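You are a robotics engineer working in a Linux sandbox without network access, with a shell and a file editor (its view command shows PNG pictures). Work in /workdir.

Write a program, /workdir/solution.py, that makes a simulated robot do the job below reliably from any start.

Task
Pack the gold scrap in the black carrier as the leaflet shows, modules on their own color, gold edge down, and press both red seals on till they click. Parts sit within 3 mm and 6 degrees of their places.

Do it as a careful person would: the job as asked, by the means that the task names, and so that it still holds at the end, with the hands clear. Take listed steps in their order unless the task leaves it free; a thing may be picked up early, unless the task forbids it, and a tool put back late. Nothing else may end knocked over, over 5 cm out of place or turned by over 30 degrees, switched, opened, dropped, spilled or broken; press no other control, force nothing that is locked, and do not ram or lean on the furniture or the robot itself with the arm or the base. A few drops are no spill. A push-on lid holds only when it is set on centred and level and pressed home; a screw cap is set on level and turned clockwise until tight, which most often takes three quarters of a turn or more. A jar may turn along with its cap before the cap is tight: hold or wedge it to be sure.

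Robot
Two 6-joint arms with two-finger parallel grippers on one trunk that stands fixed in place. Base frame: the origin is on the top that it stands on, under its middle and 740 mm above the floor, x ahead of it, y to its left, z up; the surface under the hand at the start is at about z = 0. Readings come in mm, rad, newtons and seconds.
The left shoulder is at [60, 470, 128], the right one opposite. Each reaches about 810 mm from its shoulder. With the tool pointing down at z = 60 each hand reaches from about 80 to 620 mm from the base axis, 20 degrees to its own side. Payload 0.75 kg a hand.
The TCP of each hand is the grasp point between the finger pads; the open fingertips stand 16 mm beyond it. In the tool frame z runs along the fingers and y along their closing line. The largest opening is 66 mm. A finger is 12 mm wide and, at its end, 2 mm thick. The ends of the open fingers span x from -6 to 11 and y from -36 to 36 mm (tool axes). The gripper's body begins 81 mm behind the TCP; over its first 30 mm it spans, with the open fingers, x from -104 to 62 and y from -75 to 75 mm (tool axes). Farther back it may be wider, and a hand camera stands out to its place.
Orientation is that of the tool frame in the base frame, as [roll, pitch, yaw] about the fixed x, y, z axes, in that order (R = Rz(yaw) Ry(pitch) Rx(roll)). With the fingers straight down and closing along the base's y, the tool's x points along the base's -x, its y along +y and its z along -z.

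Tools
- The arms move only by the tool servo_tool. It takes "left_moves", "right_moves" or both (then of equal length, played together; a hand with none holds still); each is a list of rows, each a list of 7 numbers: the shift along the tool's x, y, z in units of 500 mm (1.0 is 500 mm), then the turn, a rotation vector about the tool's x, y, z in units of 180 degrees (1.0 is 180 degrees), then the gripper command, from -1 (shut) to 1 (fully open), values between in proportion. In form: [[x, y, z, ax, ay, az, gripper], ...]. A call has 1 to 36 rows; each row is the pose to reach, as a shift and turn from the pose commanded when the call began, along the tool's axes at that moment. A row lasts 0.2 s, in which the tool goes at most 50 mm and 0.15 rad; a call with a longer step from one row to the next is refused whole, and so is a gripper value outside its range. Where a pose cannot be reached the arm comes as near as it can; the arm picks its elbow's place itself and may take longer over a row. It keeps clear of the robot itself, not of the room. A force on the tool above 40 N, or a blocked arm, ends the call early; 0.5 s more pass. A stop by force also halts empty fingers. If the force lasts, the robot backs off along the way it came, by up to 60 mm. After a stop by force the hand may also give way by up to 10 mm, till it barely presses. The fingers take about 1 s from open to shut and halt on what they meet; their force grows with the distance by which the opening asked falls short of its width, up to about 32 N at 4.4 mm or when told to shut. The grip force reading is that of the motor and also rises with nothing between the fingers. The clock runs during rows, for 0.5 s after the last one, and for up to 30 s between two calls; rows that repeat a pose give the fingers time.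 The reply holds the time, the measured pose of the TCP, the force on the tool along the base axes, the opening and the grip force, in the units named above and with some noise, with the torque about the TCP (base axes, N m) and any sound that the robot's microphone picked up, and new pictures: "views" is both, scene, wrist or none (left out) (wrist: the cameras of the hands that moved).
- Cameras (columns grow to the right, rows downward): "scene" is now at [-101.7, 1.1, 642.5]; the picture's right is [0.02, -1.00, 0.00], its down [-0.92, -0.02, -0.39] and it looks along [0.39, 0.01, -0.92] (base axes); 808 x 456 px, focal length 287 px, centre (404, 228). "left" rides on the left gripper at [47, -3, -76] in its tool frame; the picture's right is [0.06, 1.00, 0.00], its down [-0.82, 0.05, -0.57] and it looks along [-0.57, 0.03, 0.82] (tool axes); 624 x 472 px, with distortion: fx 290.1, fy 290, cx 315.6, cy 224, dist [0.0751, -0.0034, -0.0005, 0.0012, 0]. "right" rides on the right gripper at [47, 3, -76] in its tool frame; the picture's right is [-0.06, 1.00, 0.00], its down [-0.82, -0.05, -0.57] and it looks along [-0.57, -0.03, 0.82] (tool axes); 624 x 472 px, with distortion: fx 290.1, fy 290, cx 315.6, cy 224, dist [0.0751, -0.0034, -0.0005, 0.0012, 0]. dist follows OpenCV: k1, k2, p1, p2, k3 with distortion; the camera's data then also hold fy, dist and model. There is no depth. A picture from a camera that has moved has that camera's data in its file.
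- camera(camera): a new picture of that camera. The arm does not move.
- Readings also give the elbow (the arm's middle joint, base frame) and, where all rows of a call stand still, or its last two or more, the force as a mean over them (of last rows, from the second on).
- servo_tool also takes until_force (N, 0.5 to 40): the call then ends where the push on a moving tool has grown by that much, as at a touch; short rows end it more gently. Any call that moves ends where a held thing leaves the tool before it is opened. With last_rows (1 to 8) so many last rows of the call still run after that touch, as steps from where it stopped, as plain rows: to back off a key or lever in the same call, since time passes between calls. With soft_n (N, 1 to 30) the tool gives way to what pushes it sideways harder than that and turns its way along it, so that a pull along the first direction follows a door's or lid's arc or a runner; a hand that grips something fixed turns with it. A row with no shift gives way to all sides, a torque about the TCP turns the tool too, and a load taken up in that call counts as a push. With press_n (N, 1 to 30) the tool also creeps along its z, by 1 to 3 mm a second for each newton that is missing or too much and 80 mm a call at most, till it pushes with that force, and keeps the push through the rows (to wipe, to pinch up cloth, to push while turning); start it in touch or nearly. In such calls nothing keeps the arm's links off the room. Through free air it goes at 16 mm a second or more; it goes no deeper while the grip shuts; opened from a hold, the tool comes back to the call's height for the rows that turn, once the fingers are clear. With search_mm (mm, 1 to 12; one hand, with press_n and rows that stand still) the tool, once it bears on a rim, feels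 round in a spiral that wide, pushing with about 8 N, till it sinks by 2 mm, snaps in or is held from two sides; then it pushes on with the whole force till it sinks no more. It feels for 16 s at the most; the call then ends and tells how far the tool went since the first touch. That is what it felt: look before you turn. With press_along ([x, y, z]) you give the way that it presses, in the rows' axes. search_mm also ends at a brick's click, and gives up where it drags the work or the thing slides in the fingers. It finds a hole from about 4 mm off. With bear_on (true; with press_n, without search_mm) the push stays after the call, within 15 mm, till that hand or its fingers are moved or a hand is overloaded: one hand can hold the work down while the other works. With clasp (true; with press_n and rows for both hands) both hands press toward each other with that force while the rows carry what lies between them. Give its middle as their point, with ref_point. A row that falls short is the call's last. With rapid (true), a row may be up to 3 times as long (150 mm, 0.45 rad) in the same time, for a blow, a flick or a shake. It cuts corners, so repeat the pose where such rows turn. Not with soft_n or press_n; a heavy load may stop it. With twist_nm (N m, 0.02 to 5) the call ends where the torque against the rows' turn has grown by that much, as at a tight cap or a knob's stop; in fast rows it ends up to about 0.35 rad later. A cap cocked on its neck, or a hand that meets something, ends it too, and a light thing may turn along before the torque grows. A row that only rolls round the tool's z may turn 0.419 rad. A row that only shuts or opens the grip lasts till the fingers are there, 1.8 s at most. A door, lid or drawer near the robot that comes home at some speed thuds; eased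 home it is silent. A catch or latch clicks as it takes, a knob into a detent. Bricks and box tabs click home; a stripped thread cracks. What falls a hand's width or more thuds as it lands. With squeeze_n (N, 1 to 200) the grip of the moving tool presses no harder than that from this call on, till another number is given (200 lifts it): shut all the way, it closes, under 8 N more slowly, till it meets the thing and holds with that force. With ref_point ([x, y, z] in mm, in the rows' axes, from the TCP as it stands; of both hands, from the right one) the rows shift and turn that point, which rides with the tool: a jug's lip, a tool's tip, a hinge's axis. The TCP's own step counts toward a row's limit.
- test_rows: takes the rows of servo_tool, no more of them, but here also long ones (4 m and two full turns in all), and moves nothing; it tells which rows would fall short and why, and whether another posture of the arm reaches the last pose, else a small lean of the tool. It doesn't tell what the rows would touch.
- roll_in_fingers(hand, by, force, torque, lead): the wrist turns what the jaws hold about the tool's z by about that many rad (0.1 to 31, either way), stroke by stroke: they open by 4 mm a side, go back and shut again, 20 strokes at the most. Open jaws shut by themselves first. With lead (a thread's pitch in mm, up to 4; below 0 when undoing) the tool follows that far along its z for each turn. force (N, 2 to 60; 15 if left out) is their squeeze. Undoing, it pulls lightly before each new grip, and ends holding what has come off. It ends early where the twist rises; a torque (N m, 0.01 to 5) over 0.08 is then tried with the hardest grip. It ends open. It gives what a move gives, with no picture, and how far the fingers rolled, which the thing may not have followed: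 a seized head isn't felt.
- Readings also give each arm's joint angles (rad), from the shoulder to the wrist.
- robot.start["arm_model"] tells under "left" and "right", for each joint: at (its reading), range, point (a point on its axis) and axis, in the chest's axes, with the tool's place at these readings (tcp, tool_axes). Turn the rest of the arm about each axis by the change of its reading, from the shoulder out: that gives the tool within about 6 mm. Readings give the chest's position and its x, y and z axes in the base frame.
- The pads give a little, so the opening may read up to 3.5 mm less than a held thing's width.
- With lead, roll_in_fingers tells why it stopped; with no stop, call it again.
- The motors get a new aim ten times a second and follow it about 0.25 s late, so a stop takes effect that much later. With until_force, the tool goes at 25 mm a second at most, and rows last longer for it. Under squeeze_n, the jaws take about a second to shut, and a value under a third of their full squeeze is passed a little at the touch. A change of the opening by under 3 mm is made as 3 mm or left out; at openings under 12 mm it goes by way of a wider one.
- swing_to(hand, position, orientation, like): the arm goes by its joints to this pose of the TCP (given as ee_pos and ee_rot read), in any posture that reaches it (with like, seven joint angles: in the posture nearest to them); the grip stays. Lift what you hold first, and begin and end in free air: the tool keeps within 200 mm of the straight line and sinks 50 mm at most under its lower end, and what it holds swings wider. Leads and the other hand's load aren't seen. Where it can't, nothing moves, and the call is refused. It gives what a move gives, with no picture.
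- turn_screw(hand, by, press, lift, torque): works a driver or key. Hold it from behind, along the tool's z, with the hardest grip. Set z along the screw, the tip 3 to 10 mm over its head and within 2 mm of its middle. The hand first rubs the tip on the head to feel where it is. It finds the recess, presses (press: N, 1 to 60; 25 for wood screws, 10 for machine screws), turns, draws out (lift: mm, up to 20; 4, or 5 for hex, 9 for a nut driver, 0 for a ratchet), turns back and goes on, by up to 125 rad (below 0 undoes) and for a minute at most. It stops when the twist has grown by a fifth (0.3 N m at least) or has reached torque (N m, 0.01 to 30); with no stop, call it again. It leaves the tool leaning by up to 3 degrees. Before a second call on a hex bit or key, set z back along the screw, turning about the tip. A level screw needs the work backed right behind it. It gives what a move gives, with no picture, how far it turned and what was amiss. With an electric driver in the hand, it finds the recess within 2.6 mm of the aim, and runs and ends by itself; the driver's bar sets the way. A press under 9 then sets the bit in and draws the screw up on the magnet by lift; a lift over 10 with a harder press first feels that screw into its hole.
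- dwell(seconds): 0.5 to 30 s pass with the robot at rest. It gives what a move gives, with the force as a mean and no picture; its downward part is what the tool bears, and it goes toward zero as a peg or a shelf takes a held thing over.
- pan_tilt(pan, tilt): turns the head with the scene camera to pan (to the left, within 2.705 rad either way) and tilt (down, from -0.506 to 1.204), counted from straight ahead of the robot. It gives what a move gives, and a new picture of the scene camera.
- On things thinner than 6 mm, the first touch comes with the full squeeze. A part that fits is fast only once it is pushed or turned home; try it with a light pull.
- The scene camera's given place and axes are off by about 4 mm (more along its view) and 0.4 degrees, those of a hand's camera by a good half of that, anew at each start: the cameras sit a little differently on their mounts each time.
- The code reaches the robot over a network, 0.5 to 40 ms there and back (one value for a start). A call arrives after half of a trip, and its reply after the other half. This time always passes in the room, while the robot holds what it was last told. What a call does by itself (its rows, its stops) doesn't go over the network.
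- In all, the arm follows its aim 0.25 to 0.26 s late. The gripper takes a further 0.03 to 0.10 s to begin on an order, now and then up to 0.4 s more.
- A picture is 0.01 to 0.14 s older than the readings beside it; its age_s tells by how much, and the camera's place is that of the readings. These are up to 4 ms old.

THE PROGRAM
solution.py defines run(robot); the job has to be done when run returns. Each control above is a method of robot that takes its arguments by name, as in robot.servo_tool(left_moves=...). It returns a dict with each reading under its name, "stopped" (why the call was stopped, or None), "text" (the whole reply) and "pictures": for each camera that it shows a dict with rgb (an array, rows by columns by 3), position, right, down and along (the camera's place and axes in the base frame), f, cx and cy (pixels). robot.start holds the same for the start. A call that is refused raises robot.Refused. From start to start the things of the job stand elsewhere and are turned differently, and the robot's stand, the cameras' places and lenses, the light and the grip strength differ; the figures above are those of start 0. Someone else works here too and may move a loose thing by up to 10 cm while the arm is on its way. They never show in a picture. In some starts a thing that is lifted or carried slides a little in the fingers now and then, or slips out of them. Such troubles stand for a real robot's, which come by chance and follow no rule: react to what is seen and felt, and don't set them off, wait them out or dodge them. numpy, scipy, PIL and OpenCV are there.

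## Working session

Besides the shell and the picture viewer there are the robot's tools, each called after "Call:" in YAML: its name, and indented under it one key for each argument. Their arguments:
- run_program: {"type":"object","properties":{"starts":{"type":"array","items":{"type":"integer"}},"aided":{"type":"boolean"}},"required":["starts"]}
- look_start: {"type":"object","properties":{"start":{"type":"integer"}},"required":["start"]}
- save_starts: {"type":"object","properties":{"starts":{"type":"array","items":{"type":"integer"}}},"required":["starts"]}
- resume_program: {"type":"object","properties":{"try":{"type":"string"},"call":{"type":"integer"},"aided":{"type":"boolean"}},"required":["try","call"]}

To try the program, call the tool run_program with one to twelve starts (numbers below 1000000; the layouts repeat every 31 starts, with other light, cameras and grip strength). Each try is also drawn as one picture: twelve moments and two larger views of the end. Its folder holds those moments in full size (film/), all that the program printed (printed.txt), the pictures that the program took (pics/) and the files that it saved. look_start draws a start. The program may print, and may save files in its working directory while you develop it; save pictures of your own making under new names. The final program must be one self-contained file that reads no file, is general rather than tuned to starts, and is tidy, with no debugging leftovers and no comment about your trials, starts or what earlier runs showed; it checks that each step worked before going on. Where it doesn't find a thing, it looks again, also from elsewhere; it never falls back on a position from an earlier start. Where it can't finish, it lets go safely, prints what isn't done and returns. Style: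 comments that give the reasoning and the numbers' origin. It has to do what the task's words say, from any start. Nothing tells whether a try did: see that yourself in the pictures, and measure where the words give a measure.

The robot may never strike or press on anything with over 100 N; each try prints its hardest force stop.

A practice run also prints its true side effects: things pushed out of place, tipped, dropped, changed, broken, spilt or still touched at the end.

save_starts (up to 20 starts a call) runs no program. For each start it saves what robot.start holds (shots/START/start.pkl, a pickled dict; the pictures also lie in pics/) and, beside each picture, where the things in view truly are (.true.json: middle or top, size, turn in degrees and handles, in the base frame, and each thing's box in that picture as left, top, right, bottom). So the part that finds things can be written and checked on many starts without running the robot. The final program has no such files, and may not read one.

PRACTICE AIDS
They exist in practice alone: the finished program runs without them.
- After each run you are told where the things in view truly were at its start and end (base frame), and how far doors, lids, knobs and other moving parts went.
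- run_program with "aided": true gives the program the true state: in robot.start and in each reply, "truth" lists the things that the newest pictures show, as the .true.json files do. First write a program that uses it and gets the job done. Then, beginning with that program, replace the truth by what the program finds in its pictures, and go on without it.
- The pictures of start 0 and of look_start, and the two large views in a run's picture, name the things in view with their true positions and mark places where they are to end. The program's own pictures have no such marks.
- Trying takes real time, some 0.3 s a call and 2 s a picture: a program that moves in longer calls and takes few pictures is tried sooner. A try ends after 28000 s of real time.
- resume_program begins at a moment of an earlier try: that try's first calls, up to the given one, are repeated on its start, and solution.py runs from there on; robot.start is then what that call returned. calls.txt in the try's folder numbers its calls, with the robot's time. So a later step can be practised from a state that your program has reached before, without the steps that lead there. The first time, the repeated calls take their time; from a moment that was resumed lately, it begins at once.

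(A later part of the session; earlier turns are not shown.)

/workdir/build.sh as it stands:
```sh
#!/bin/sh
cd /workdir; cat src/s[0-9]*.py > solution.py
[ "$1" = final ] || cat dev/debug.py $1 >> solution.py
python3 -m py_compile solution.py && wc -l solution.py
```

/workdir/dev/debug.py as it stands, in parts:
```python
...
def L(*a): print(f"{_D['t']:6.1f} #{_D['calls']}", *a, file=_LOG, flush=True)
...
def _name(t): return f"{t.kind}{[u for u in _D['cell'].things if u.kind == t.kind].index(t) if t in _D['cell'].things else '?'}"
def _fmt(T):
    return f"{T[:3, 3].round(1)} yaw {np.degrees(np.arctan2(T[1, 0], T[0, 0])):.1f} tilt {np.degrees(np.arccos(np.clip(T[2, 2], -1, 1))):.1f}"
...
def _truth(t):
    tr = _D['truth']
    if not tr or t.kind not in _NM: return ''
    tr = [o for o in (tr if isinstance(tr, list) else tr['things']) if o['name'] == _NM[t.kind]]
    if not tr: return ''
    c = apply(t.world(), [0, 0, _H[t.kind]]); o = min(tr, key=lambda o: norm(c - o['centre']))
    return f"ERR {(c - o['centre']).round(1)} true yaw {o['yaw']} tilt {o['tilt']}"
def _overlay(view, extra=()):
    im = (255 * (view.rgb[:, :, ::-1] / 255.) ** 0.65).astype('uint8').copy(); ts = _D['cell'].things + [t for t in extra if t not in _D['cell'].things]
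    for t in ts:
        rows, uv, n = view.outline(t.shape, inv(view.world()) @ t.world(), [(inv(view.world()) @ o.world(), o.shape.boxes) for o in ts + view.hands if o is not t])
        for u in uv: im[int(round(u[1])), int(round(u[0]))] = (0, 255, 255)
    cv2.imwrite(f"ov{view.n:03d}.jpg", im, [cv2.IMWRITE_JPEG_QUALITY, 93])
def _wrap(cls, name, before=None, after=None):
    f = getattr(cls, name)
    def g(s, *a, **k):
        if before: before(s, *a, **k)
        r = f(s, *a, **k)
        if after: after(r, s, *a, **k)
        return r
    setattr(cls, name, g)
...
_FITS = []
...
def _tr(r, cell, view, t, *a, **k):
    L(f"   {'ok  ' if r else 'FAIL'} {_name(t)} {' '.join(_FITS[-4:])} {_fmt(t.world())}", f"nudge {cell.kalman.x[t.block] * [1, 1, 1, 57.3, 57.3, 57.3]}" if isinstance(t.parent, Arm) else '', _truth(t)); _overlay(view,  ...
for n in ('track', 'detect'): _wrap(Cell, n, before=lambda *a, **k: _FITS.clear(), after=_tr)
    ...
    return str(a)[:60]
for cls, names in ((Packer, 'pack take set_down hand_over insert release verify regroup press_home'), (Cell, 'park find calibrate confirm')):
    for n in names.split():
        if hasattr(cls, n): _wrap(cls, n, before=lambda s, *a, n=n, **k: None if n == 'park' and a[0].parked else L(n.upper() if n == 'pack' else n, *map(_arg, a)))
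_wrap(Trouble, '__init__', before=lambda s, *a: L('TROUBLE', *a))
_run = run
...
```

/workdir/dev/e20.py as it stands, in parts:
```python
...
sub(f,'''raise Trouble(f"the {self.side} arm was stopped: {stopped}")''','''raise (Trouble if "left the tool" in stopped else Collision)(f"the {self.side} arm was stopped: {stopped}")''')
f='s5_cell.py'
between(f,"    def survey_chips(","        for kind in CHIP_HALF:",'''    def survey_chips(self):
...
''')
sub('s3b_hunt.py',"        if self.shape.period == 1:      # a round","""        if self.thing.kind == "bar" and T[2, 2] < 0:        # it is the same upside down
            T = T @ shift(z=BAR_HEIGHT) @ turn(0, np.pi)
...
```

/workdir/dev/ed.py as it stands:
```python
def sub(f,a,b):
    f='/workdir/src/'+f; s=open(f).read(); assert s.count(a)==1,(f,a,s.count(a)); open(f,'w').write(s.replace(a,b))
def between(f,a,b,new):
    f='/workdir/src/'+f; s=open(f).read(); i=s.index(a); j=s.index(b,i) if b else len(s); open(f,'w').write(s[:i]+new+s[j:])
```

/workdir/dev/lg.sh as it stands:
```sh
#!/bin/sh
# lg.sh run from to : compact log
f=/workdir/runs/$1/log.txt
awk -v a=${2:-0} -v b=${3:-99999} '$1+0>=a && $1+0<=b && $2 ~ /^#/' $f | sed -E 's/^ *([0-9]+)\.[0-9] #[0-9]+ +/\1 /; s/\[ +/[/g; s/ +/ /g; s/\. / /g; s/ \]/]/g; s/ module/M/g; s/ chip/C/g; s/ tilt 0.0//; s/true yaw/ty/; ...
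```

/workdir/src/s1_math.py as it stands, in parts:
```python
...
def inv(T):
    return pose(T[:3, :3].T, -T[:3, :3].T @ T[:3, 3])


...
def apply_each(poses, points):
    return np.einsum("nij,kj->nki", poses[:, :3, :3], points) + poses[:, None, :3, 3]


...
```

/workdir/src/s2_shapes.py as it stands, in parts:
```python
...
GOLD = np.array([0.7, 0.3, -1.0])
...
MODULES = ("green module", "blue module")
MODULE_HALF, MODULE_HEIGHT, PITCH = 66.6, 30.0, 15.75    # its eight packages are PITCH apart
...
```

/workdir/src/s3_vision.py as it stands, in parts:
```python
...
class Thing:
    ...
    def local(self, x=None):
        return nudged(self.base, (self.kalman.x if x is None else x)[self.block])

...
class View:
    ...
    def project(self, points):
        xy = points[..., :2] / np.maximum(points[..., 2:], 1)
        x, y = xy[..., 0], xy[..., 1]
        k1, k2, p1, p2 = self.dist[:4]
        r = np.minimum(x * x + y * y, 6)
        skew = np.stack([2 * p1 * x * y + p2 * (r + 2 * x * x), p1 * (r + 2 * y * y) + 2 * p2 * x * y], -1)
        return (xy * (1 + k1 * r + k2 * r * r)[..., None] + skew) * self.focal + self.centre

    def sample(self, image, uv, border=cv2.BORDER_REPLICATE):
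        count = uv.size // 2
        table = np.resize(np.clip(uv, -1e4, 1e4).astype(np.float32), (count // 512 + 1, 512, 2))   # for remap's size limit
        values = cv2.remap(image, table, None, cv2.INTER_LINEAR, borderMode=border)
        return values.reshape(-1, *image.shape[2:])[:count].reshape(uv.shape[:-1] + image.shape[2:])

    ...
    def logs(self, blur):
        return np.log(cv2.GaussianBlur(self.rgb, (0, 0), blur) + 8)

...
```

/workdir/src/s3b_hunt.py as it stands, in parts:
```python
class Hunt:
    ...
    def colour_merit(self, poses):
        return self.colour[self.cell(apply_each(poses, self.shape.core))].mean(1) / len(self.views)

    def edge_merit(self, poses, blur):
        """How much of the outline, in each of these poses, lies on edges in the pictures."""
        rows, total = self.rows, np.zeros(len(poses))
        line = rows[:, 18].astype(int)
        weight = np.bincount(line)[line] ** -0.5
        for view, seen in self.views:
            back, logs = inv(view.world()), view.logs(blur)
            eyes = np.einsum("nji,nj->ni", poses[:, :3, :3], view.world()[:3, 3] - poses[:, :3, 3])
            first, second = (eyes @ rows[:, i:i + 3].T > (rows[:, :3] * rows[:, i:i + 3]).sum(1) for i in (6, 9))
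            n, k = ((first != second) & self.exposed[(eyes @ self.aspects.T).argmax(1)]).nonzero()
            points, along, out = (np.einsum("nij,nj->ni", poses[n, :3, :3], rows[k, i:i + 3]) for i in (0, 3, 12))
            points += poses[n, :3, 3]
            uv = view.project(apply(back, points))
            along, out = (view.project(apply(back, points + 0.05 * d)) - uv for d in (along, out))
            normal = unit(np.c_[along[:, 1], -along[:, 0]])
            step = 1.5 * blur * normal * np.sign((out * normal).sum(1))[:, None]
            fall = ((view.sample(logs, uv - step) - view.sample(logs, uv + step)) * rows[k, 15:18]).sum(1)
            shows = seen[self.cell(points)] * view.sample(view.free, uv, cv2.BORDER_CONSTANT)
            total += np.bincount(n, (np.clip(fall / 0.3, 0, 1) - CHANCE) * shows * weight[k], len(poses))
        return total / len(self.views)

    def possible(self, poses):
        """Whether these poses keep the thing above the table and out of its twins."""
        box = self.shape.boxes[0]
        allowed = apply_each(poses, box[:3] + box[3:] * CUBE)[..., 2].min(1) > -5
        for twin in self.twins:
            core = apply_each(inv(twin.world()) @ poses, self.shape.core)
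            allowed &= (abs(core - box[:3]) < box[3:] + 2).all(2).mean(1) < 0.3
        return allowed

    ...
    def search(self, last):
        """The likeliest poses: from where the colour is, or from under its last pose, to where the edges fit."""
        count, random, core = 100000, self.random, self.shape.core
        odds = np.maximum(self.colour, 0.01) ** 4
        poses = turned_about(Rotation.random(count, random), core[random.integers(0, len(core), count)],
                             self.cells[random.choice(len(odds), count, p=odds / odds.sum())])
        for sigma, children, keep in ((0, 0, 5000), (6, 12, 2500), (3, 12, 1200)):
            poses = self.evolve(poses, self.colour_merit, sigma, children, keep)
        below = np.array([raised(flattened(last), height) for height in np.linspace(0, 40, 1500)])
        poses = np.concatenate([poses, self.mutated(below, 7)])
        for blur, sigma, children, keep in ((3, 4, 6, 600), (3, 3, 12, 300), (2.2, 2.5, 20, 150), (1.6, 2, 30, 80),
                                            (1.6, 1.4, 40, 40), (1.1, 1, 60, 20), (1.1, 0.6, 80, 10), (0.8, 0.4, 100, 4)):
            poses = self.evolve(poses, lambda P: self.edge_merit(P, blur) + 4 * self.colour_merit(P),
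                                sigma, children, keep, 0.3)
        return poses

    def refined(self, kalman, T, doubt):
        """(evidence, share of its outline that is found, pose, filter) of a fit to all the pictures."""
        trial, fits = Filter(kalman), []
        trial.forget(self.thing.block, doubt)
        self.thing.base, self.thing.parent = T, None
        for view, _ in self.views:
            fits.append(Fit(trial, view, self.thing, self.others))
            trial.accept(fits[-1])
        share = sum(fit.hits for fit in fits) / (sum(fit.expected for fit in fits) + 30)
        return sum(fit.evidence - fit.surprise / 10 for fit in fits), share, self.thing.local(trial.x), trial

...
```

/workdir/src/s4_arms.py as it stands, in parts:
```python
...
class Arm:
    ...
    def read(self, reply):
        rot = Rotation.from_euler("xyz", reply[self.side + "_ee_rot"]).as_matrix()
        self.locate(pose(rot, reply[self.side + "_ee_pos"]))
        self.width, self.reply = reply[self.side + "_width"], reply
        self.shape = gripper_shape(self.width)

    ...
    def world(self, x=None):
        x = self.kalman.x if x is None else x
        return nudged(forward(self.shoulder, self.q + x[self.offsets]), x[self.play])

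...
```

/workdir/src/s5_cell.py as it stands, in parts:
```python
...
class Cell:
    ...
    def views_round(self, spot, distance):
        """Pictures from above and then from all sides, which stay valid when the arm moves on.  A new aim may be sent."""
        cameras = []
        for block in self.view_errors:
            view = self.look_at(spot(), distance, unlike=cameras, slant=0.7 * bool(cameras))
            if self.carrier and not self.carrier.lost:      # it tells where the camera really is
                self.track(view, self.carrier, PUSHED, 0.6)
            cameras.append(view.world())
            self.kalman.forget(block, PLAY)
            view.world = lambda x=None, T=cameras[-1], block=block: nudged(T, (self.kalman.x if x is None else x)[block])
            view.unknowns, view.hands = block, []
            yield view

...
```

View /workdir/v/a.png

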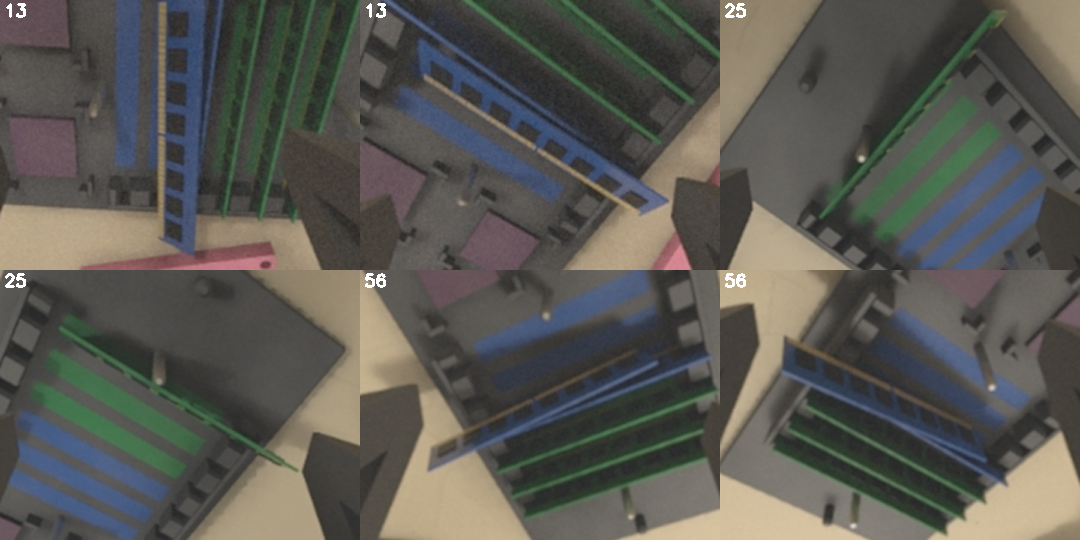

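```bash
cd /workdir/dev && cat > e21.py <<'EOF'
from ed import *
sub('s3b_hunt.py','''    def edge_merit(self, poses, blur):''','''    def gold_merit(self, poses):
        """A module's outline is the same upside down: how much more golden its contacts are than its top."""
        total = np.zeros(len(poses))
        for view, _ in self.views if self.thing.kind in MODULES else ():
            low, high = (view.project(apply_each(inv(view.world()) @ poses, np.linspace((-55, 0, z), (55, 0, z), 6)))
                         for z in (3, MODULE_HEIGHT - 3))
            excess = (view.sample(view.logs(0.7), low) - view.sample(view.logs(0.7), high)) @ GOLD
            total += np.clip(excess / 0.4, -1, 1).mean(1)
        return total / len(self.views)

    def edge_merit(self, poses, blur):''')
sub('s3b_hunt.py','''        for twin in self.twins:
            core = apply_each''','''        if self.thing.kind in MODULES:      # it cannot come to rest on its top edge
            allowed &= poses[:, 2, 2] > -0.7
        for twin in self.twins:
            core = apply_each''')
sub('s3b_hunt.py','''lambda P: self.edge_merit(P, blur) + 4 * self.colour_merit(P),
                                sigma, children, keep, 0.3)''','''lambda P: self.edge_merit(P, blur) + 4 * self.colour_merit(P)
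                                + 3 * self.gold_merit(P), sigma, children, keep, 0.3)''')
sub('s3b_hunt.py','''        return sum(fit.evidence - fit.surprise / 10 for fit in fits), share, self.thing.local(trial.x), trial''',
'''        T = self.thing.local(trial.x)
        evidence = np.mean([fit.evidence - fit.surprise / 10 for fit in fits]) + 2 * self.gold_merit(T[None])[0]
        return evidence, share, T, trial''')
EOF
python3 e21.py && OMP_NUM_THREADS=1 timeout 560 python3 h2.py c19.pkl
```

```text
ok  0 green m v2 [ 1. -3. -1.] t0/1 | 2.6/0.64 2.5/0.64 2.6/0.64 2.5/0.66 9s
ok  1 green m v2 [ 1. -3. -0.] t52/53 | *5.8/0.69 *5.9/0.70 *5.9/0.70 *5.9/0.70 10s
ok  2 green m v3 [ 1. -3. -0.] t10/10 | *3.8/0.71 *3.9/0.71 *3.9/0.71 *3.8/0.72 14s
ok  3 blue mo v2 [ 2. -3.  0.] t101/103 | *4.9/0.68 *4.9/0.69 *4.9/0.69 *5.2/0.70 11s
ok  4 blue mo v2 [ 1. -2.  0.] t90/90 | *5.3/0.69 *5.4/0.69 *5.1/0.69 *5.2/0.70 10s
ok  5 blue mo v2 [ 1. -2. -1.] t89/89 | *5.6/0.70 *5.6/0.70 *5.7/0.70 *5.7/0.71 10s
ok  6 large c v3 [ 0. -2. -4.] t0/0 | *4.4/0.87 *4.4/0.87 *4.4/0.87 *4.3/0.85 13s
ok  7 small c v2 [-0. -1. -1.] t0/0 | *4.8/0.78 *4.8/0.78 *4.8/0.78 *4.7/0.78 7s
ok  8 bar v2 [ 0. -1. -0.] t0/0 | *5.3/0.89 *5.3/0.89 *5.3/0.89 *5.3/0.89 9s
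ok  9 green m v2 [ 1. -0.  0.] t76/75 | *5.2/0.71 *5.2/0.71 *5.2/0.71 *5.2/0.71 10s
ok  10 green m v2 [1. 0. 0.] t75/75 | *5.6/0.72 *5.6/0.72 *5.6/0.72 *5.6/0.72 11s
ok  11 green m v2 [-2. -2. -0.] t0/0 | 1.5/0.49 1.5/0.51 1.4/0.51 1.6/0.51 9s
BAD 12 blue mo v2 [-2. -4. -1.] t14/0 | 3.9/0.59 4.0/0.60 4.7/0.61 *3.6/0.56 9s
ok  13 blue mo v2 [ 3. -1. -1.] t42/43 | *4.6/0.62 *4.2/0.61 *4.2/0.61 *4.6/0.62 10s
ok  14 large c v2 [-2. -3.  1.] t0/0 | *4.1/0.86 *4.1/0.86 *4.1/0.86 *4.1/0.87 10s
ok  15 bar v2 [ 3. -0.  0.] t0/0 | *5.0/0.89 *5.0/0.89 *5.0/0.89 *5.0/0.89 10s
ok  16 green m v3 [ 2. -1.  0.] t78/77 | *5.7/0.74 *5.6/0.75 *5.7/0.74 *5.7/0.75 15s
ok  17 green m v3 [ 2. -1. -1.] t80/77 | *5.9/0.76 *5.9/0.76 *6.0/0.76 *5.9/0.76 15s
ok  18 green m v3 [ 2. -1.  1.] t79/77 | *5.3/0.73 *5.3/0.73 *5.2/0.73 *5.3/0.73 15s
BAD 19 green m v2 [-36. 123. -16.] t77/90 | 5.7/0.73 5.7/0.73 5.7/0.74 5.6/0.72 12s
ok  20 blue mo v3 [ 1. -1. -0.] t89/89 | *6.1/0.74 *5.9/0.73 *6.2/0.74 *5.9/0.73 14s
BAD 21 blue mo v2 [-46. -89.   7.] t85/90 | 5.6/0.71 5.6/0.71 5.6/0.71 5.5/0.70 11s
ok  22 large c v2 [-0.  0. -2.] t6/7 | *4.1/0.88 *4.0/0.87 *3.9/0.87 *3.9/0.87 10s
ok  23 small c v3 [-1.  0.  1.] t180/180 | *1.7/0.52 *1.2/0.48 *1.6/0.48 *2.0/0.53 11s
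ok  24 bar v2 [-1.  0. -0.] t0/0 | *5.2/0.88 *5.2/0.88 *5.2/0.88 *5.2/0.88 10s
BAD 25 green m v2 [56.  8. 34.] t90/22 | 1.1/0.39 1.3/0.30 1.0/0.52 1.2/0.52 9s
BAD 26 green m v1 [ -7. -20.  82.] t90/89 | 4.6/0.70 1.1/0.32 -1.0/0.11 2.2/0.28 6s
ok  27 green m v2 [ 1.  1. -0.] t53/51 | *5.8/0.71 *5.9/0.71 *5.7/0.71 *5.8/0.71 10s
ok  28 blue mo v2 [ 1.  1. -1.] t9/9 | -0.9/0.29 *4.8/0.78 4.3/0.51 4.3/0.53 9s
ok  29 blue mo v2 [1. 1. 0.] t92/90 | *5.8/0.72 *5.6/0.72 *4.8/0.67 *4.9/0.70 10s
BAD 30 blue mo v3 [  49. -184.  -13.] t90/89 | 3.0/0.69 3.1/0.70 3.1/0.70 2.2/0.46 14s
ok  31 large c v2 [ 0. -0. -1.] t26/26 | *4.0/0.82 *4.0/0.82 *4.2/0.85 *4.0/0.83 9s
ok  32 green m v2 [ 1.  1. -0.] t79/81 | *5.2/0.70 *5.2/0.70 *5.2/0.70 *4.8/0.68 9s
BAD 33 green m v1 [51. -5. 35.] t96/12 | 1.3/0.37 1.8/0.41 0.7/0.21 1.5/0.35 5s
ok  34 blue mo v2 [ 2.  1. -1.] t74/79 | *5.4/0.67 *5.4/0.67 *5.4/0.67 *5.3/0.67 9s
BAD 35 blue mo v2 [-45.   9.  34.] t127/12 | 2.7/0.36 2.1/0.39 1.4/0.44 1.8/0.38 8s
BAD 36 blue mo v3 [-55. -24.  22.] t128/90 | -0.1/0.22 0.8/0.35 0.6/0.31 0.9/0.38 12s
BAD 37 blue mo v3 [-36. -32.  15.] t19/90 | 1.5/0.30 1.5/0.36 1.5/0.33 1.5/0.30 13s
ok  38 large c v3 [ 1. -1. -0.] t175/175 | *1.5/0.63 *1.5/0.63 *1.5/0.63 *1.4/0.63 12s
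ok  39 seal v2 [ 3. -0. -1.] t0/0 | 1.5/0.46 *1.6/0.51 1.2/0.42 1.0/0.42 5s
BAD 40 seal v2 [ 3. -1.  2.] t10/0 | 1.7/0.51 1.4/0.46 1.2/0.48 0.4/0.33 5s
ok  42 seal v2 [ 3. -1. -1.] t90/90 | *2.1/0.69 *2.4/0.67 1.2/0.45 1.2/0.50 5s
ok  43 green m v2 [ 1.  0. -1.] t0/0 | 2.6/0.70 2.6/0.71 *2.8/0.70 2.4/0.66 8s
ok  44 green m v3 [-3.  2.  2.] t10/11 | *1.6/0.57 *1.6/0.58 *1.5/0.58 *1.5/0.59 10s
ok  45 green m v2 [ 1.  0. -0.] t90/90 | *5.1/0.74 *5.0/0.73 *5.1/0.75 *5.1/0.75 8s
ok  46 blue mo v2 [ 0.  2. -1.] t6/6 | *4.3/0.59 *4.2/0.59 *4.1/0.58 *3.9/0.58 8s
ok  47 blue mo v2 [ 1.  2. -0.] t90/90 | *5.5/0.72 *5.5/0.72 *5.5/0.72 *5.4/0.72 9s
ok  48 blue mo v2 [-1.  2. -0.] t84/84 | *5.4/0.71 *5.6/0.71 *5.4/0.71 *5.6/0.71 9s
ok  49 large c v2 [ 0.  3. -0.] t0/0 | *4.7/0.88 *4.6/0.88 *4.6/0.88 *4.5/0.88 8s
ok  50 small c v2 [-1.  1. -1.] t9/9 | *5.2/0.84 *5.1/0.84 *5.2/0.84 *5.1/0.84 7s
ok  51 bar v2 [-1.  3. -0.] t0/0 | *5.1/0.89 *5.0/0.89 *5.0/0.89 *5.0/0.89 9s
ok  52 seal v3 [-2.  1. -0.] t0/0 | *2.5/0.66 1.2/0.43 1.2/0.44 1.2/0.39 7s
BAD 53 green m v3 [ 5.  1. -3.] t0/0 | 1.4/0.57 1.6/0.61 1.2/0.56 1.8/0.71 11s
ok  54 green m v2 [-1.  1. -1.] t57/55 | *4.4/0.66 *4.2/0.65 *4.5/0.66 *4.2/0.65 9s
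ok  55 green m v2 [-2.  2. -0.] t12/11 | *2.0/0.53 *2.1/0.64 *2.2/0.66 *2.0/0.63 8s
ok  56 blue mo v3 [-1.  2. -1.] t11/11 | *3.7/0.54 *3.6/0.52 *3.6/0.53 *3.8/0.60 13s
ok  57 blue mo v3 [-1.  4. -1.] t11/11 | *3.5/0.60 1.5/0.39 0.8/0.34 2.0/0.41 13s
BAD 58 blue mo v1 [-48. 103.  44.] t56/0 | 3.2/0.41 2.8/0.48 4.9/0.56 1.0/0.32 5s
ok  60 seal v2 [-0. -1.  1.] t180/180 | *2.8/0.63 *2.8/0.65 *3.1/0.67 2.0/0.53 6s
ok  61 green m v2 [ 2. -0.  0.] t90/90 | *3.7/0.70 *3.6/0.70 *3.6/0.70 *3.6/0.70 10s
ok  62 bar v2 [-2.  3. -0.] t0/0 | *5.0/0.88 *5.0/0.88 *5.0/0.88 *5.0/0.88 10s
ok  63 green m v2 [0. 2. 0.] t90/90 | *6.6/0.73 *6.6/0.73 *6.6/0.73 *6.6/0.73 10s
ok  64 seal v2 [ 1.  1. -1.] t0/0 | *2.7/0.60 *2.6/0.60 *2.4/0.57 1.4/0.45 6s
ok  65 large c v2 [-1. -0. -2.] t21/22 | *3.9/0.84 *3.8/0.84 *3.9/0.85 *3.6/0.82 10s
ok  66 seal v3 [-2. -1. -1.] t90/90 | *2.6/0.70 *2.7/0.71 1.6/0.53 1.2/0.53 8s
```

```bash
cd /workdir && sed -n 68,96p src/s5_cell.py && cd dev && cat > e22.py <<'EOF'
from ed import *
sub('s5_cell.py','''"""Pictures from above and then from all sides, which stay valid when the arm moves on.  A new aim may be sent."""''',
'''"""Pictures of spot(), from above and then from all sides, which stay valid when the arm moves on."""''')
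f='/workdir/dev/debug.py'; s=open(f).read()
s=s.replace("{' '.join(_FITS[-4:])}","{' '.join(_FITS[:2] + _FITS[2:][-1:])}")
s=s.replace("'park find calibrate confirm'","'park find calibrate hunt'")
s=s.replace("_wrap(Trouble, '__init__'","""_RF = []
_wrap(Hunt, 'refined', after=lambda r, s, *a: _RF.append(f"{r[0]:.1f}/{r[1]:.2f}"))
def _cc(r, h, *a):
    L(f"   {'FOUND' if r else 'NOTYET'} {_name(h.thing)} v{len(h.views)} {' '.join(_RF)} {_fmt(h.thing.world())}", _truth(h.thing))
    for v, _ in h.views: _overlay(v, [h.thing])
_wrap(Hunt, 'conclude', before=lambda *a: _RF.clear(), after=_cc)
for n in ('direct', 'relay', 'resting', 'handover'):
    _wrap(Planner, n, after=lambda r, s, *a, n=n: None if n == 'direct' and a[0] is not s.holds or n == 'direct' and len(a[1]) and a[1][0][2, 3] == 0 else L('  plan', n, len(s.holds), f'{r[0]:.1f}' if r else None))
_wrap(Trouble, '__init__'""")
open(f,'w').write(s)
EOF
python3 e22.py; OMP_NUM_THREADS=1 timeout 500 python3 t3.py 0 1 2 3 4 5 6 7 28 29 30; ls ../shots
```

```text
        # Things may have been moved since they were seen, so a long way is at least as high as any of them.
        levels = (0 if norm(gap(T, start)[:3]) < 80 else 125, 170, 240)
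        fold, stretch = np.array([0, -0.3, 0.2, 0, 0.1, 0]), np.array([0, 0.4, -0.7, 0, 0.3, 0])
        random, best = np.random.default_rng(0), (-np.inf, None)
        detours = list(itertools.product(levels, [0.5], (0 * fold, fold, stretch, 2 * fold, 2 * stretch)))
        detours += [(random.choice(levels), random.uniform(0, 1, 6), size * random.normal(size=6))
                    for size in np.linspace(0.1, 0.6, 250)]     # each joint moves early or late, and swerves
        for level, share, swerve in detours:
            a, b = (np.clip(arm.joints(raised(P, max(0, level - P[2, 3]))), JOINT_MIN, JOINT_MAX) for P in (start, T))
            path = [arm.q, a, np.clip(a + share * (b - a) + swerve, JOINT_MIN, JOINT_MAX), b, goal]
            if forward(arm.shoulder, path[2])[2, 3] < level - 40:
                continue
            steps = np.vstack([np.linspace(p, q, int(abs(q - p).max() / 0.03) + 2) for p, q in zip(path, path[1:])])
            # Near either end the way need only be as free as that end is.
            ends = [(q, clearance(q)) for q in (arm.q, goal)] + [(q, max(3, clearance(q))) for q in (a, b)]
            need = np.minimum(18, np.min([free - 2 + 80 * norm(steps - q) for q, free in ends], 0))
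            spare = np.inf
            for i in random.permutation(len(steps)):
                spare = min(spare, clearance(steps[i]) - need[i])
                if spare <= best[0]:
                    break
            if spare > best[0]:
                best = (spare, [q for p, q in zip(path, path[1:]) if norm(q - p) > 1e-3])
            if spare >= 0:
                break
        return best

    def travel(self, arm, T, yielding=False):
 0 | r0/-0 r0/-0 r0/-0 | r1/-0 r0/-0 r0/-0 | r0/-0 r0/-0 | r0/-0 r0/-0 | l3/-30 | l1/20 | l0/-10 r0/10 5s
 1 | r1/-20 r2/-20 r2/-20 | r2/-20 r2/-20 l1/-0 | l1/20 r2/-20 | l3/30 -H4 | l0/-0 | l0/-0 | l0/-10 l0/-10 13s
 2 | r1/-0 r0/-0 r0/-0 | r1/-0 r0/-0 r0/-0 | r0/-0 r0/-0 | r0/-0 r0/-0 | l1/10 | l1/20 | l46/-40H0 r0/10 13s
 3 | r3/-20 r2/-10 r1/-0 | r0/-0 r0/-0 r0/-0 | r0/-0 r0/-0 | r0/-0 r0/-0 | l0/-0 | l0/10 | l2/-30 -H0 12s
 4 | -H2 r8/40H3 r3/-20 | r1/-10 r0/-0 r0/-0 | r0/-0 r0/-0 | r0/-0 r0/-0 | l0/-0 | l0/-0 | l3/20 r0/-10 15s
 5 | -H2 -H3 -H3 | -H3 -H3 r5/-10 | r0/-10 r0/-10 | r0/-0 r0/-0 | l0/-0 | l0/-0 | l0/-10 r1/-30 23s
 6 | -H2 l8/-30H3 l3/-20 | r3/-30 r3/-20 l1/-0 | l1/20 l9/40H4 | l3/30 r15/-40H4 | l0/-0 | l0/-0 | l0/-10 -H1 27s
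 7 | r0/-0 r0/-0 r0/-0 | r0/-0 r0/-0 r0/-0 | r0/10 r0/-10 | r2/20 r1/-20 | l0/-10 | l0/-0 | r0/-10 l2/30 4s
28 | r1/-20 r1/-10 r1/-0 | r0/-0 r0/-0 r0/-0 | r0/-0 r0/-0 | r0/-0 r0/-0 | l0/10 | l1/10 | -H0 r3/40 11s
29 | -H2 r9/-40H3 r5/-30 | r2/-20 r1/-10 r1/-0 | r0/-0 r0/-0 | r0/-0 r0/-0 | r1/20 | l0/-0 | -H0 r0/-10 17s
30 | r0/-10 r0/-0 r0/-0 | r0/-0 r0/-0 r0/-0 | r0/-0 r0/-0 | r0/-0 r0/-0 | l0/-0 | l0/-10 | l0/-10 r0/-10 4s
0
1
10
11
12
13
14
15
16
17
18
19
2
20
21
22
23
24
25
26
27
28
29
3
30
4
5
6
7
8
9
```

```bash
cd /workdir && ./build.sh && grep -n "^class \|^# ---" solution.py | grep class
```

```text
2234 solution.py
167:class Shape:
423:class Filter:
454:class Thing:
496:class View:
615:class Fit:
785:class Hunt:
954:class Trouble(Exception):
958:class Collision(Trouble):
1008:class Arm:
1130:class Obstacles:
1165:class Cell:
1520:class Grasp:
1584:class Planner:
1726:class Packer:
2140:class _Rob:
2153:class _P(pickle.Pickler):
```

Call:
run_program:
  starts: [28,29,30,24]
  aided: true

```text
start 28: the program ran to its end; ended at 824 s after 501 calls; force stops 0; side effects: none; picture: runs/021_start28/film.png
truly, at the start (base frame, mm): shipping carrier middle [305.0, -38.0, 26.0], turned -89.0 degrees; memory module middle [285.0, -281.0, 23.0], turned -90.0 degrees; memory module middle [285.0, -359.0, 23.0], turned -90.0 degrees; memory module middle [285.0, -307.0, 23.0], turned -90.0 degrees; memory module middle [285.0, -385.0, 23.0], turned -90.0 degrees; memory module middle [285.0, -255.0, 23.0], turned -90.0 degrees; memory module middle [285.0, -333.0, 23.0], turned -90.0 degrees; large ceramic chip middle [434.0, -226.0, 20.0], turned -96.0 degrees; large ceramic chip middle [429.0, -357.0, 20.0], turned -96.0 degrees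; small ceramic chip middle [430.0, -295.0, 20.0], turned -90.0 degrees; small ceramic chip middle [430.0, -430.0, 20.0], turned -90.0 degrees; keeper bar middle [440.0, 72.0, 8.0], turned 82.0 degrees; carrier lid middle [325.0, 278.0, 37.0], turned -13.0 degrees; press seal middle [447.0, -140.0, 9.0], turned -31.0 degrees; press seal middle [492.0, 69.0, 9.0], turned 1.0 degrees; packing leaflet middle [619.0, -30.0, 133.0], turned -90.0 degrees
truly, at the end (base frame, mm): shipping carrier middle [305.0, -38.0, 26.0], turned -89.0 degrees; memory module middle [303.0, 62.0, 23.0], turned 91.0 degrees; memory module middle [303.0, 22.0, 23.0], turned 91.0 degrees; memory module middle [304.0, 42.0, 23.0], turned 91.0 degrees; memory module middle [305.0, -38.0, 23.0], turned 91.0 degrees; memory module middle [304.0, 2.0, 23.0], turned 91.0 degrees; memory module middle [305.0, -18.0, 23.0], turned -89.0 degrees; large ceramic chip middle [268.0, -87.0, 18.0], turned 1.0 degrees; large ceramic chip middle [344.0, -85.0, 18.0], turned 91.0 degrees; small ceramic chip middle [269.0, -137.0, 18.0], turned -89.0 degrees; small ceramic chip middle [346.0, -136.0, 18.0], turned -89.0 degrees; keeper bar middle [304.0, 11.0, 46.0], turned 91.0 degrees; carrier lid middle [304.0, -39.0, 45.0], turned 91.0 degrees; press seal middle [308.0, -190.0, 22.0], turned 63.0 degrees; press seal middle [303.0, 114.0, 22.0], turned -66.0 degrees
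the right arm was stopped: stopped in row 6 (right hand): the held thing left the tool; the commanded pose is now the measured one
the green module has slipped out
Packed and sealed.

start 29: the program ran to its end; ended at 941 s after 575 calls; force stops 0; side effects: none; picture: runs/021_start29/film.png
truly, at the start (base frame, mm): shipping carrier middle [284.0, 30.0, 26.0], turned -90.0 degrees; memory module middle [285.0, -231.0, 23.0], turned -90.0 degrees; memory module middle [285.0, -309.0, 23.0], turned -90.0 degrees; memory module middle [285.0, -257.0, 23.0], turned -90.0 degrees; memory module middle [285.0, -335.0, 23.0], turned -90.0 degrees; memory module middle [285.0, -205.0, 23.0], turned -90.0 degrees; memory module middle [285.0, -283.0, 23.0], turned -90.0 degrees; large ceramic chip middle [428.0, -164.0, 20.0], turned -95.0 degrees; large ceramic chip middle [430.0, -315.0, 20.0], turned -90.0 degrees; small ceramic chip middle [424.0, -249.0, 20.0], turned -78.0 degrees; small ceramic chip middle [433.0, -377.0, 20.0], turned -95.0 degrees; keeper bar middle [429.0, -3.0, 8.0], turned -102.0 degrees; carrier lid middle [374.0, 400.0, 37.0], turned 175.0 degrees; press seal middle [295.0, -170.0, 9.0], turned -158.0 degrees; press seal middle [523.0, -247.0, 9.0], turned 20.0 degrees; packing leaflet middle [587.0, 31.0, 133.0], turned -87.0 degrees
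truly, at the end (base frame, mm): shipping carrier middle [289.0, 29.0, 26.0], turned -91.0 degrees; memory module middle [291.0, 129.0, 23.0], turned -91.0 degrees; memory module middle [290.0, 89.0, 23.0], turned 89.0 degrees; memory module middle [291.0, 109.0, 23.0], turned -91.0 degrees; memory module middle [289.0, 29.0, 23.0], turned -91.0 degrees; memory module middle [289.0, 69.0, 23.0], turned 89.0 degrees; memory module middle [289.0, 49.0, 23.0], turned -91.0 degrees; large ceramic chip middle [251.0, -19.0, 18.0], turned 179.0 degrees; large ceramic chip middle [327.0, -20.0, 18.0], turned 179.0 degrees; small ceramic chip middle [250.0, -69.0, 18.0], turned 89.0 degrees; small ceramic chip middle [325.0, -70.0, 18.0], turned 89.0 degrees; keeper bar middle [291.0, 79.0, 46.0], turned -91.0 degrees; carrier lid middle [289.0, 29.0, 45.0], turned 89.0 degrees; press seal middle [292.0, 181.0, 22.0], turned -113.0 degrees; press seal middle [286.0, -123.0, 22.0], turned 107.0 degrees
the green module does not go down into its place
Packed and sealed.

start 30: the program ran to its end; ended at 849 s after 532 calls; force stops 0; side effects: none; picture: runs/021_start30/film.png
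truly, at the start (base frame, mm): shipping carrier middle [236.0, -42.0, 26.0], turned -86.0 degrees; memory module middle [235.0, -281.0, 23.0], turned -90.0 degrees; memory module middle [235.0, -359.0, 23.0], turned -90.0 degrees; memory module middle [235.0, -307.0, 23.0], turned -90.0 degrees; memory module middle [235.0, -385.0, 23.0], turned -90.0 degrees; memory module middle [235.0, -255.0, 23.0], turned -90.0 degrees; memory module middle [235.0, -333.0, 23.0], turned -90.0 degrees; large ceramic chip middle [380.0, -220.0, 20.0], turned -90.0 degrees; large ceramic chip middle [383.0, -360.0, 20.0], turned -84.0 degrees; small ceramic chip middle [371.0, -299.0, 20.0], turned -87.0 degrees; small ceramic chip middle [377.0, -432.0, 20.0], turned -84.0 degrees; keeper bar middle [392.0, 119.0, 8.0], turned 84.0 degrees; carrier lid middle [131.0, 268.0, 37.0], turned -179.0 degrees; press seal middle [380.0, 5.0, 9.0], turned 114.0 degrees; press seal middle [474.0, -360.0, 9.0], turned -132.0 degrees
truly, at the end (base frame, mm): shipping carrier middle [237.0, -41.0, 26.0], turned -86.0 degrees; memory module middle [228.0, 58.0, 23.0], turned 94.0 degrees; memory module middle [232.0, 19.0, 23.0], turned -86.0 degrees; memory module middle [230.0, 39.0, 23.0], turned 94.0 degrees; memory module middle [237.0, -41.0, 23.0], turned -86.0 degrees; memory module middle [233.0, -2.0, 23.0], turned -86.0 degrees; memory module middle [235.0, -22.0, 23.0], turned 94.0 degrees; large ceramic chip middle [202.0, -91.0, 18.0], turned -176.0 degrees; large ceramic chip middle [277.0, -86.0, 18.0], turned -176.0 degrees; small ceramic chip middle [206.0, -142.0, 18.0], turned 4.0 degrees; small ceramic chip middle [282.0, -137.0, 18.0], turned 4.0 degrees; keeper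 bar middle [232.0, 8.0, 46.0], turned 95.0 degrees; carrier lid middle [236.0, -42.0, 45.0], turned -86.0 degrees; press seal middle [225.0, 110.0, 22.0], turned 117.0 degrees; press seal middle [248.0, -193.0, 22.0], turned -37.0 degrees; dead circuit board middle [600.0, -590.0, 8.0], turned -85.0 degrees
Packed and sealed.

start 24: the program ran to its end; ended at 1174 s after 644 calls; force stops 0; side effects: none; picture: runs/021_start24/film.png
truly, at the start (base frame, mm): shipping carrier middle [251.0, 88.0, 26.0], turned -89.0 degrees; memory module middle [235.0, -181.0, 23.0], turned -90.0 degrees; memory module middle [235.0, -259.0, 23.0], turned -90.0 degrees; memory module middle [235.0, -207.0, 23.0], turned -90.0 degrees; memory module middle [235.0, -285.0, 23.0], turned -90.0 degrees; memory module middle [235.0, -155.0, 23.0], turned -90.0 degrees; memory module middle [235.0, -233.0, 23.0], turned -90.0 degrees; large ceramic chip middle [380.0, -120.0, 20.0], turned -90.0 degrees; large ceramic chip middle [383.0, -265.0, 20.0], turned -93.0 degrees; small ceramic chip middle [380.0, -195.0, 20.0], turned -90.0 degrees; small ceramic chip middle [380.0, -330.0, 20.0], turned -90.0 degrees; keeper bar middle [404.0, 146.0, 8.0], turned 115.0 degrees; carrier lid middle [323.0, 402.0, 37.0], turned -177.0 degrees; press seal middle [442.0, -262.0, 9.0], turned -87.0 degrees; press seal middle [447.0, -187.0, 9.0], turned 143.0 degrees; packing leaflet middle [559.0, 88.0, 133.0], turned -89.0 degrees
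truly, at the end (base frame, mm): shipping carrier middle [254.0, 88.0, 26.0], turned -90.0 degrees; memory module middle [254.0, 188.0, 23.0], turned -89.0 degrees; memory module middle [254.0, 148.0, 23.0], turned -90.0 degrees; memory module middle [254.0, 167.0, 23.0], turned -90.0 degrees; memory module middle [254.0, 88.0, 23.0], turned 90.0 degrees; memory module middle [254.0, 128.0, 23.0], turned -90.0 degrees; memory module middle [255.0, 108.0, 23.0], turned -90.0 degrees; large ceramic chip middle [216.0, 40.0, 18.0], turned 1.0 degrees; large ceramic chip middle [292.0, 39.0, 18.0], turned -180.0 degrees; small ceramic chip middle [217.0, -11.0, 18.0], turned -90.0 degrees; small ceramic chip middle [293.0, -10.0, 18.0], turned 91.0 degrees; keeper bar middle [254.0, 139.0, 46.0], turned -89.0 degrees; carrier lid middle [254.0, 88.0, 45.0], turned 90.0 degrees; press seal middle [255.0, -64.0, 22.0], turned 2.0 degrees; press seal middle [254.0, 240.0, 22.0], turned -159.0 degrees; dead circuit board middle [600.0, -490.0, 8.0], turned -85.0 degrees
Packed and sealed.
```

```bash
cd /workdir && for s in 28 29 30 24; do echo == $s; grep -E "FOUND|NOTYET|TROUBLE|END|hunt" runs/021_start$s/log.txt | cut -c1-210; done
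```

```text
== 28
  41.9 #21 hunt small chip? [ 428.72 -287.93   15.  ] True
  56.5 #28    FOUND small chip? v3 3.7/0.76 3.7/0.76 3.5/0.74 3.6/0.75 3.7/0.75 [ 428.3 -292.5   15.1] yaw -90.0 tilt 0.1 ERR [-1.7  2.5 -0.9] true yaw -90.0 tilt 0
  56.5 #28 hunt small chip? [ 429.32 -288.09   15.  ] True
  78.9 #35    FOUND small chip? v3 3.8/0.73 3.8/0.73 3.7/0.73 3.7/0.72 3.8/0.72 [ 428.2 -426.9   16.1] yaw 90.4 tilt 0.1 ERR [-1.8  3.1  0.1] true yaw -90.0 tilt 0
 212.1 #112 TROUBLE the right arm was stopped: stopped in row 6 (right hand): the held thing left the tool; the commanded pose is now the measured one
 212.1 #112 TROUBLE the green module has slipped out
 212.1 #112 hunt green module0 [ 283.42 -355.62   15.  ] True
 235.8 #123    FOUND green module0 v3 2.0/0.66 2.0/0.66 1.3/0.51 1.0/0.51 1.9/0.67 [ 288.5 -355.2    7.9] yaw -179.9 tilt 0.1 ERR [-1.5  3.8 -0.1] true yaw -90.0 tilt 0
 824.3 #501 END real 861 cpu 119 [('left', array([ 13., -11.,  12., -11.,  18.,  11.]), array([ 0.41,  1.59, -3.94, -0.  , -0.  , -0.  ])), ('right', array([-11.,  -3.,   2.,  48.,  -7.,  -0.]), array([-1.75, -
== 29
  43.7 #21 hunt small chip? [ 425.2  -239.17   15.  ] True
  58.4 #28    FOUND small chip? v3 3.5/0.73 3.5/0.73 3.5/0.73 1.2/0.46 3.5/0.73 [ 420.5 -248.9   14.9] yaw 101.4 tilt 0.1 ERR [-3.5  0.1 -1.1] true yaw -78.0 tilt 0
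  58.4 #28 hunt small chip? [ 425.04 -239.16   15.  ] True
  81.3 #35    FOUND small chip? v3 4.0/0.74 3.8/0.74 3.9/0.75 -0.7/0.24 4.0/0.75 [ 429.1 -378.3   16.3] yaw 175.2 tilt 0.1 ERR [-3.9 -1.3  0.3] true yaw -95.0 tilt 0
 338.1 #173 TROUBLE the green module does not go down into its place
 941.2 #575 END real 963 cpu 123 [('left', array([ 11.,  -5.,   3., -30.,  28., -73.]), array([-0.81, -1.07,  0.14, -0.  , -0.  , -0.  ])), ('right', array([-13.,  -0.,   1.,  32.,  21.,  40.]), array([ 1.62,  
== 30
  41.1 #22 hunt small chip? [ 380.55 -287.96   15.  ] True
  56.1 #29    FOUND small chip? v3 3.7/0.78 3.7/0.79 3.5/0.77 3.7/0.78 3.7/0.77 [ 369.6 -297.3   14.6] yaw -176.8 tilt 0.0 ERR [-1.4  1.7 -1.4] true yaw -87.0 tilt 0
  56.1 #29 hunt small chip? [ 380.13 -288.12   15.  ] True
  79.1 #36    FOUND small chip? v3 3.4/0.68 3.4/0.69 3.3/0.69 3.4/0.70 3.5/0.69 [ 375.1 -431.5   14.8] yaw -83.8 tilt 0.0 ERR [-1.9  0.5 -1.2] true yaw -84.0 tilt 0
 849.0 #532 END real 935 cpu 118 [('left', array([ 10.,  -8.,  11., -15.,  22.,   3.]), array([-0.78,  1.55,  0.01, -0.  , -0.  , -0.01])), ('right', array([ 3.,  9., -9., -6., 24., 11.]), array([-1.23, -0.3 , 
== 24
  40.2 #20 hunt small chip? [ 379.52 -193.63   15.  ] True
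  54.1 #27    FOUND small chip? v3 4.4/0.84 4.3/0.83 4.3/0.83 4.3/0.83 4.4/0.83 [ 377.8 -196.1   15.1] yaw 89.8 tilt 0.0 ERR [-2.2 -1.1 -0.9] true yaw -90.0 tilt 0
  54.1 #27 hunt small chip? [ 379.95 -193.49   15.  ] True
  79.6 #35    NOTYET small chip? v3 1.3/0.48 1.3/0.49 0.1/0.26 -0.2/0.27 [0. 0. 0.] yaw 0.0 tilt 0.0 ERR [-380.  195.  -16.] true yaw -90.0 tilt 0
  97.1 #39    NOTYET small chip? v4 0.2/0.33 -0.0/0.27 0.9/0.51 1.0/0.46 [0. 0. 0.] yaw 0.0 tilt 0.0 ERR [-380.  195.  -16.] true yaw -90.0 tilt 0
 109.1 #41    NOTYET small chip? v5 0.8/0.47 0.2/0.44 0.7/0.50 0.7/0.50 [0. 0. 0.] yaw 0.0 tilt 0.0 ERR [-380.  195.  -16.] true yaw -90.0 tilt 0
 130.3 #46 hunt small chip? [ 390. -338.   10.] False
 146.5 #54    FOUND small chip? v3 3.4/0.68 3.3/0.68 3.3/0.68 3.3/0.68 3.4/0.67 [ 380.  -331.4   14.9] yaw 179.9 tilt 0.1 ERR [ 0.  -1.4 -1.1] true yaw -90.0 tilt 0
1173.9 #644 END real 1181 cpu 170 [('left', array([-12.,   0.,  -1.,  18.,  -9., -14.]), array([-0.02,  0.24, -1.26, -0.  ,  0.  , -0.  ])), ('right', array([  6.,  -4.,   8., -11., -13., -31.]), array([ 1.77, 
```

```bash
cd /workdir && dev/lg.sh 021_start24 38 147 | grep -v carrier | head -30; cd dev; cat ov.py | head -12
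```

```text
38 look 7 right
38 ok largeC0 108/108e4.0s1.0 [381.1 -266 15.9] yaw -3.3 ERR [-1.9 -1 -0.1] ty -93.0 tilt 0
40 look 8 right
40 ok largeC1 108/108e4.1s1.1 [377.9 -121.4 15.4] yaw -0.1 tilt 0.1 ERR [-2.1 -1.4 -0.6] ty -90.0 tilt 0
40 find smallC? [379.52 -193.63 20.87]
40 hunt smallC? [379.52 -193.63 15] True
41 look 9 right
49 look 10 right
54 look 11 right
54 FOUND smallC? v3 4.4/0.84 4.3/0.83 4.3/0.83 4.3/0.83 4.4/0.83 [377.8 -196.1 15.1] yaw 89.8 ERR [-2.2 -1.1 -0.9] ty -90.0 tilt 0
54 find smallC? [379.95 -193.49 20.6]
54 hunt smallC? [379.95 -193.49 15] True
66 look 12 right
72 look 13 right
79 look 14 right
79 NOTYET smallC? v3 1.3/0.48 1.3/0.49 0.1/0.26 -0.2/0.27 [0 0 0.] yaw 0.0 ERR [-380 195 -16.] ty -90.0 tilt 0
97 look 15 right
97 NOTYET smallC? v4 0.2/0.33 -0.0/0.27 0.9/0.51 1.0/0.46 [0 0 0.] yaw 0.0 ERR [-380 195 -16.] ty -90.0 tilt 0
109 look 16 right
109 NOTYET smallC? v5 0.8/0.47 0.2/0.44 0.7/0.50 0.7/0.50 [0 0 0.] yaw 0.0 ERR [-380 195 -16.] ty -90.0 tilt 0
109 park right
130 look 17 scene
130 hunt smallC? [390 -338 10.] False
133 look 18 right
140 look 19 right
146 look 20 right
146 FOUND smallC? v3 3.4/0.68 3.3/0.68 3.3/0.68 3.3/0.68 3.4/0.67 [380 -331.4 14.9] yaw 179.9 tilt 0.1 ERR [0 -1.4 -1.1] ty -90.0 tilt 0
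146 PACK greenM2 [-100 0 8.] yaw 90.0
146 plan direct 108 None
146 plan handover 108 2.0
"""ov.py run n n n ... [c=cols] [k=scale] : overlays side by side (wrist pictures turned upright)"""
import sys,glob; from vw import *
a=[x for x in sys.argv[2:] if '=' not in x]; o=dict(x.split('=') for x in sys.argv[2:] if '=' in x)
ims=[]
for n in a:
    run,n=n.split(':') if ':' in n else (sys.argv[1],n)
    im=cv2.imread(f'/workdir/runs/{run}'+f'/ov{int(n):03d}.jpg')
    if 'crop' in o: u0,v0,u1,v1=map(int,o['crop'].split(',')); im=im[v0:v1,u0:u1]
    k=float(o.get('k',1)); im=cv2.resize(im,None,fx=k,fy=k,interpolation=cv2.INTER_AREA if k<1 else cv2.INTER_CUBIC)
    cv2.putText(im,n,(4,16),0,.55,(255,255,255),2); ims.append(im)
cv2.imwrite('/workdir/v/a.png',grid(ims,int(o.get('c',min(3,len(ims))))))
```

```bash
cd /workdir/dev; python3 ov.py 021_start24 12 13 14 15 16 19 k=0.6
```

```text
(no output)
```

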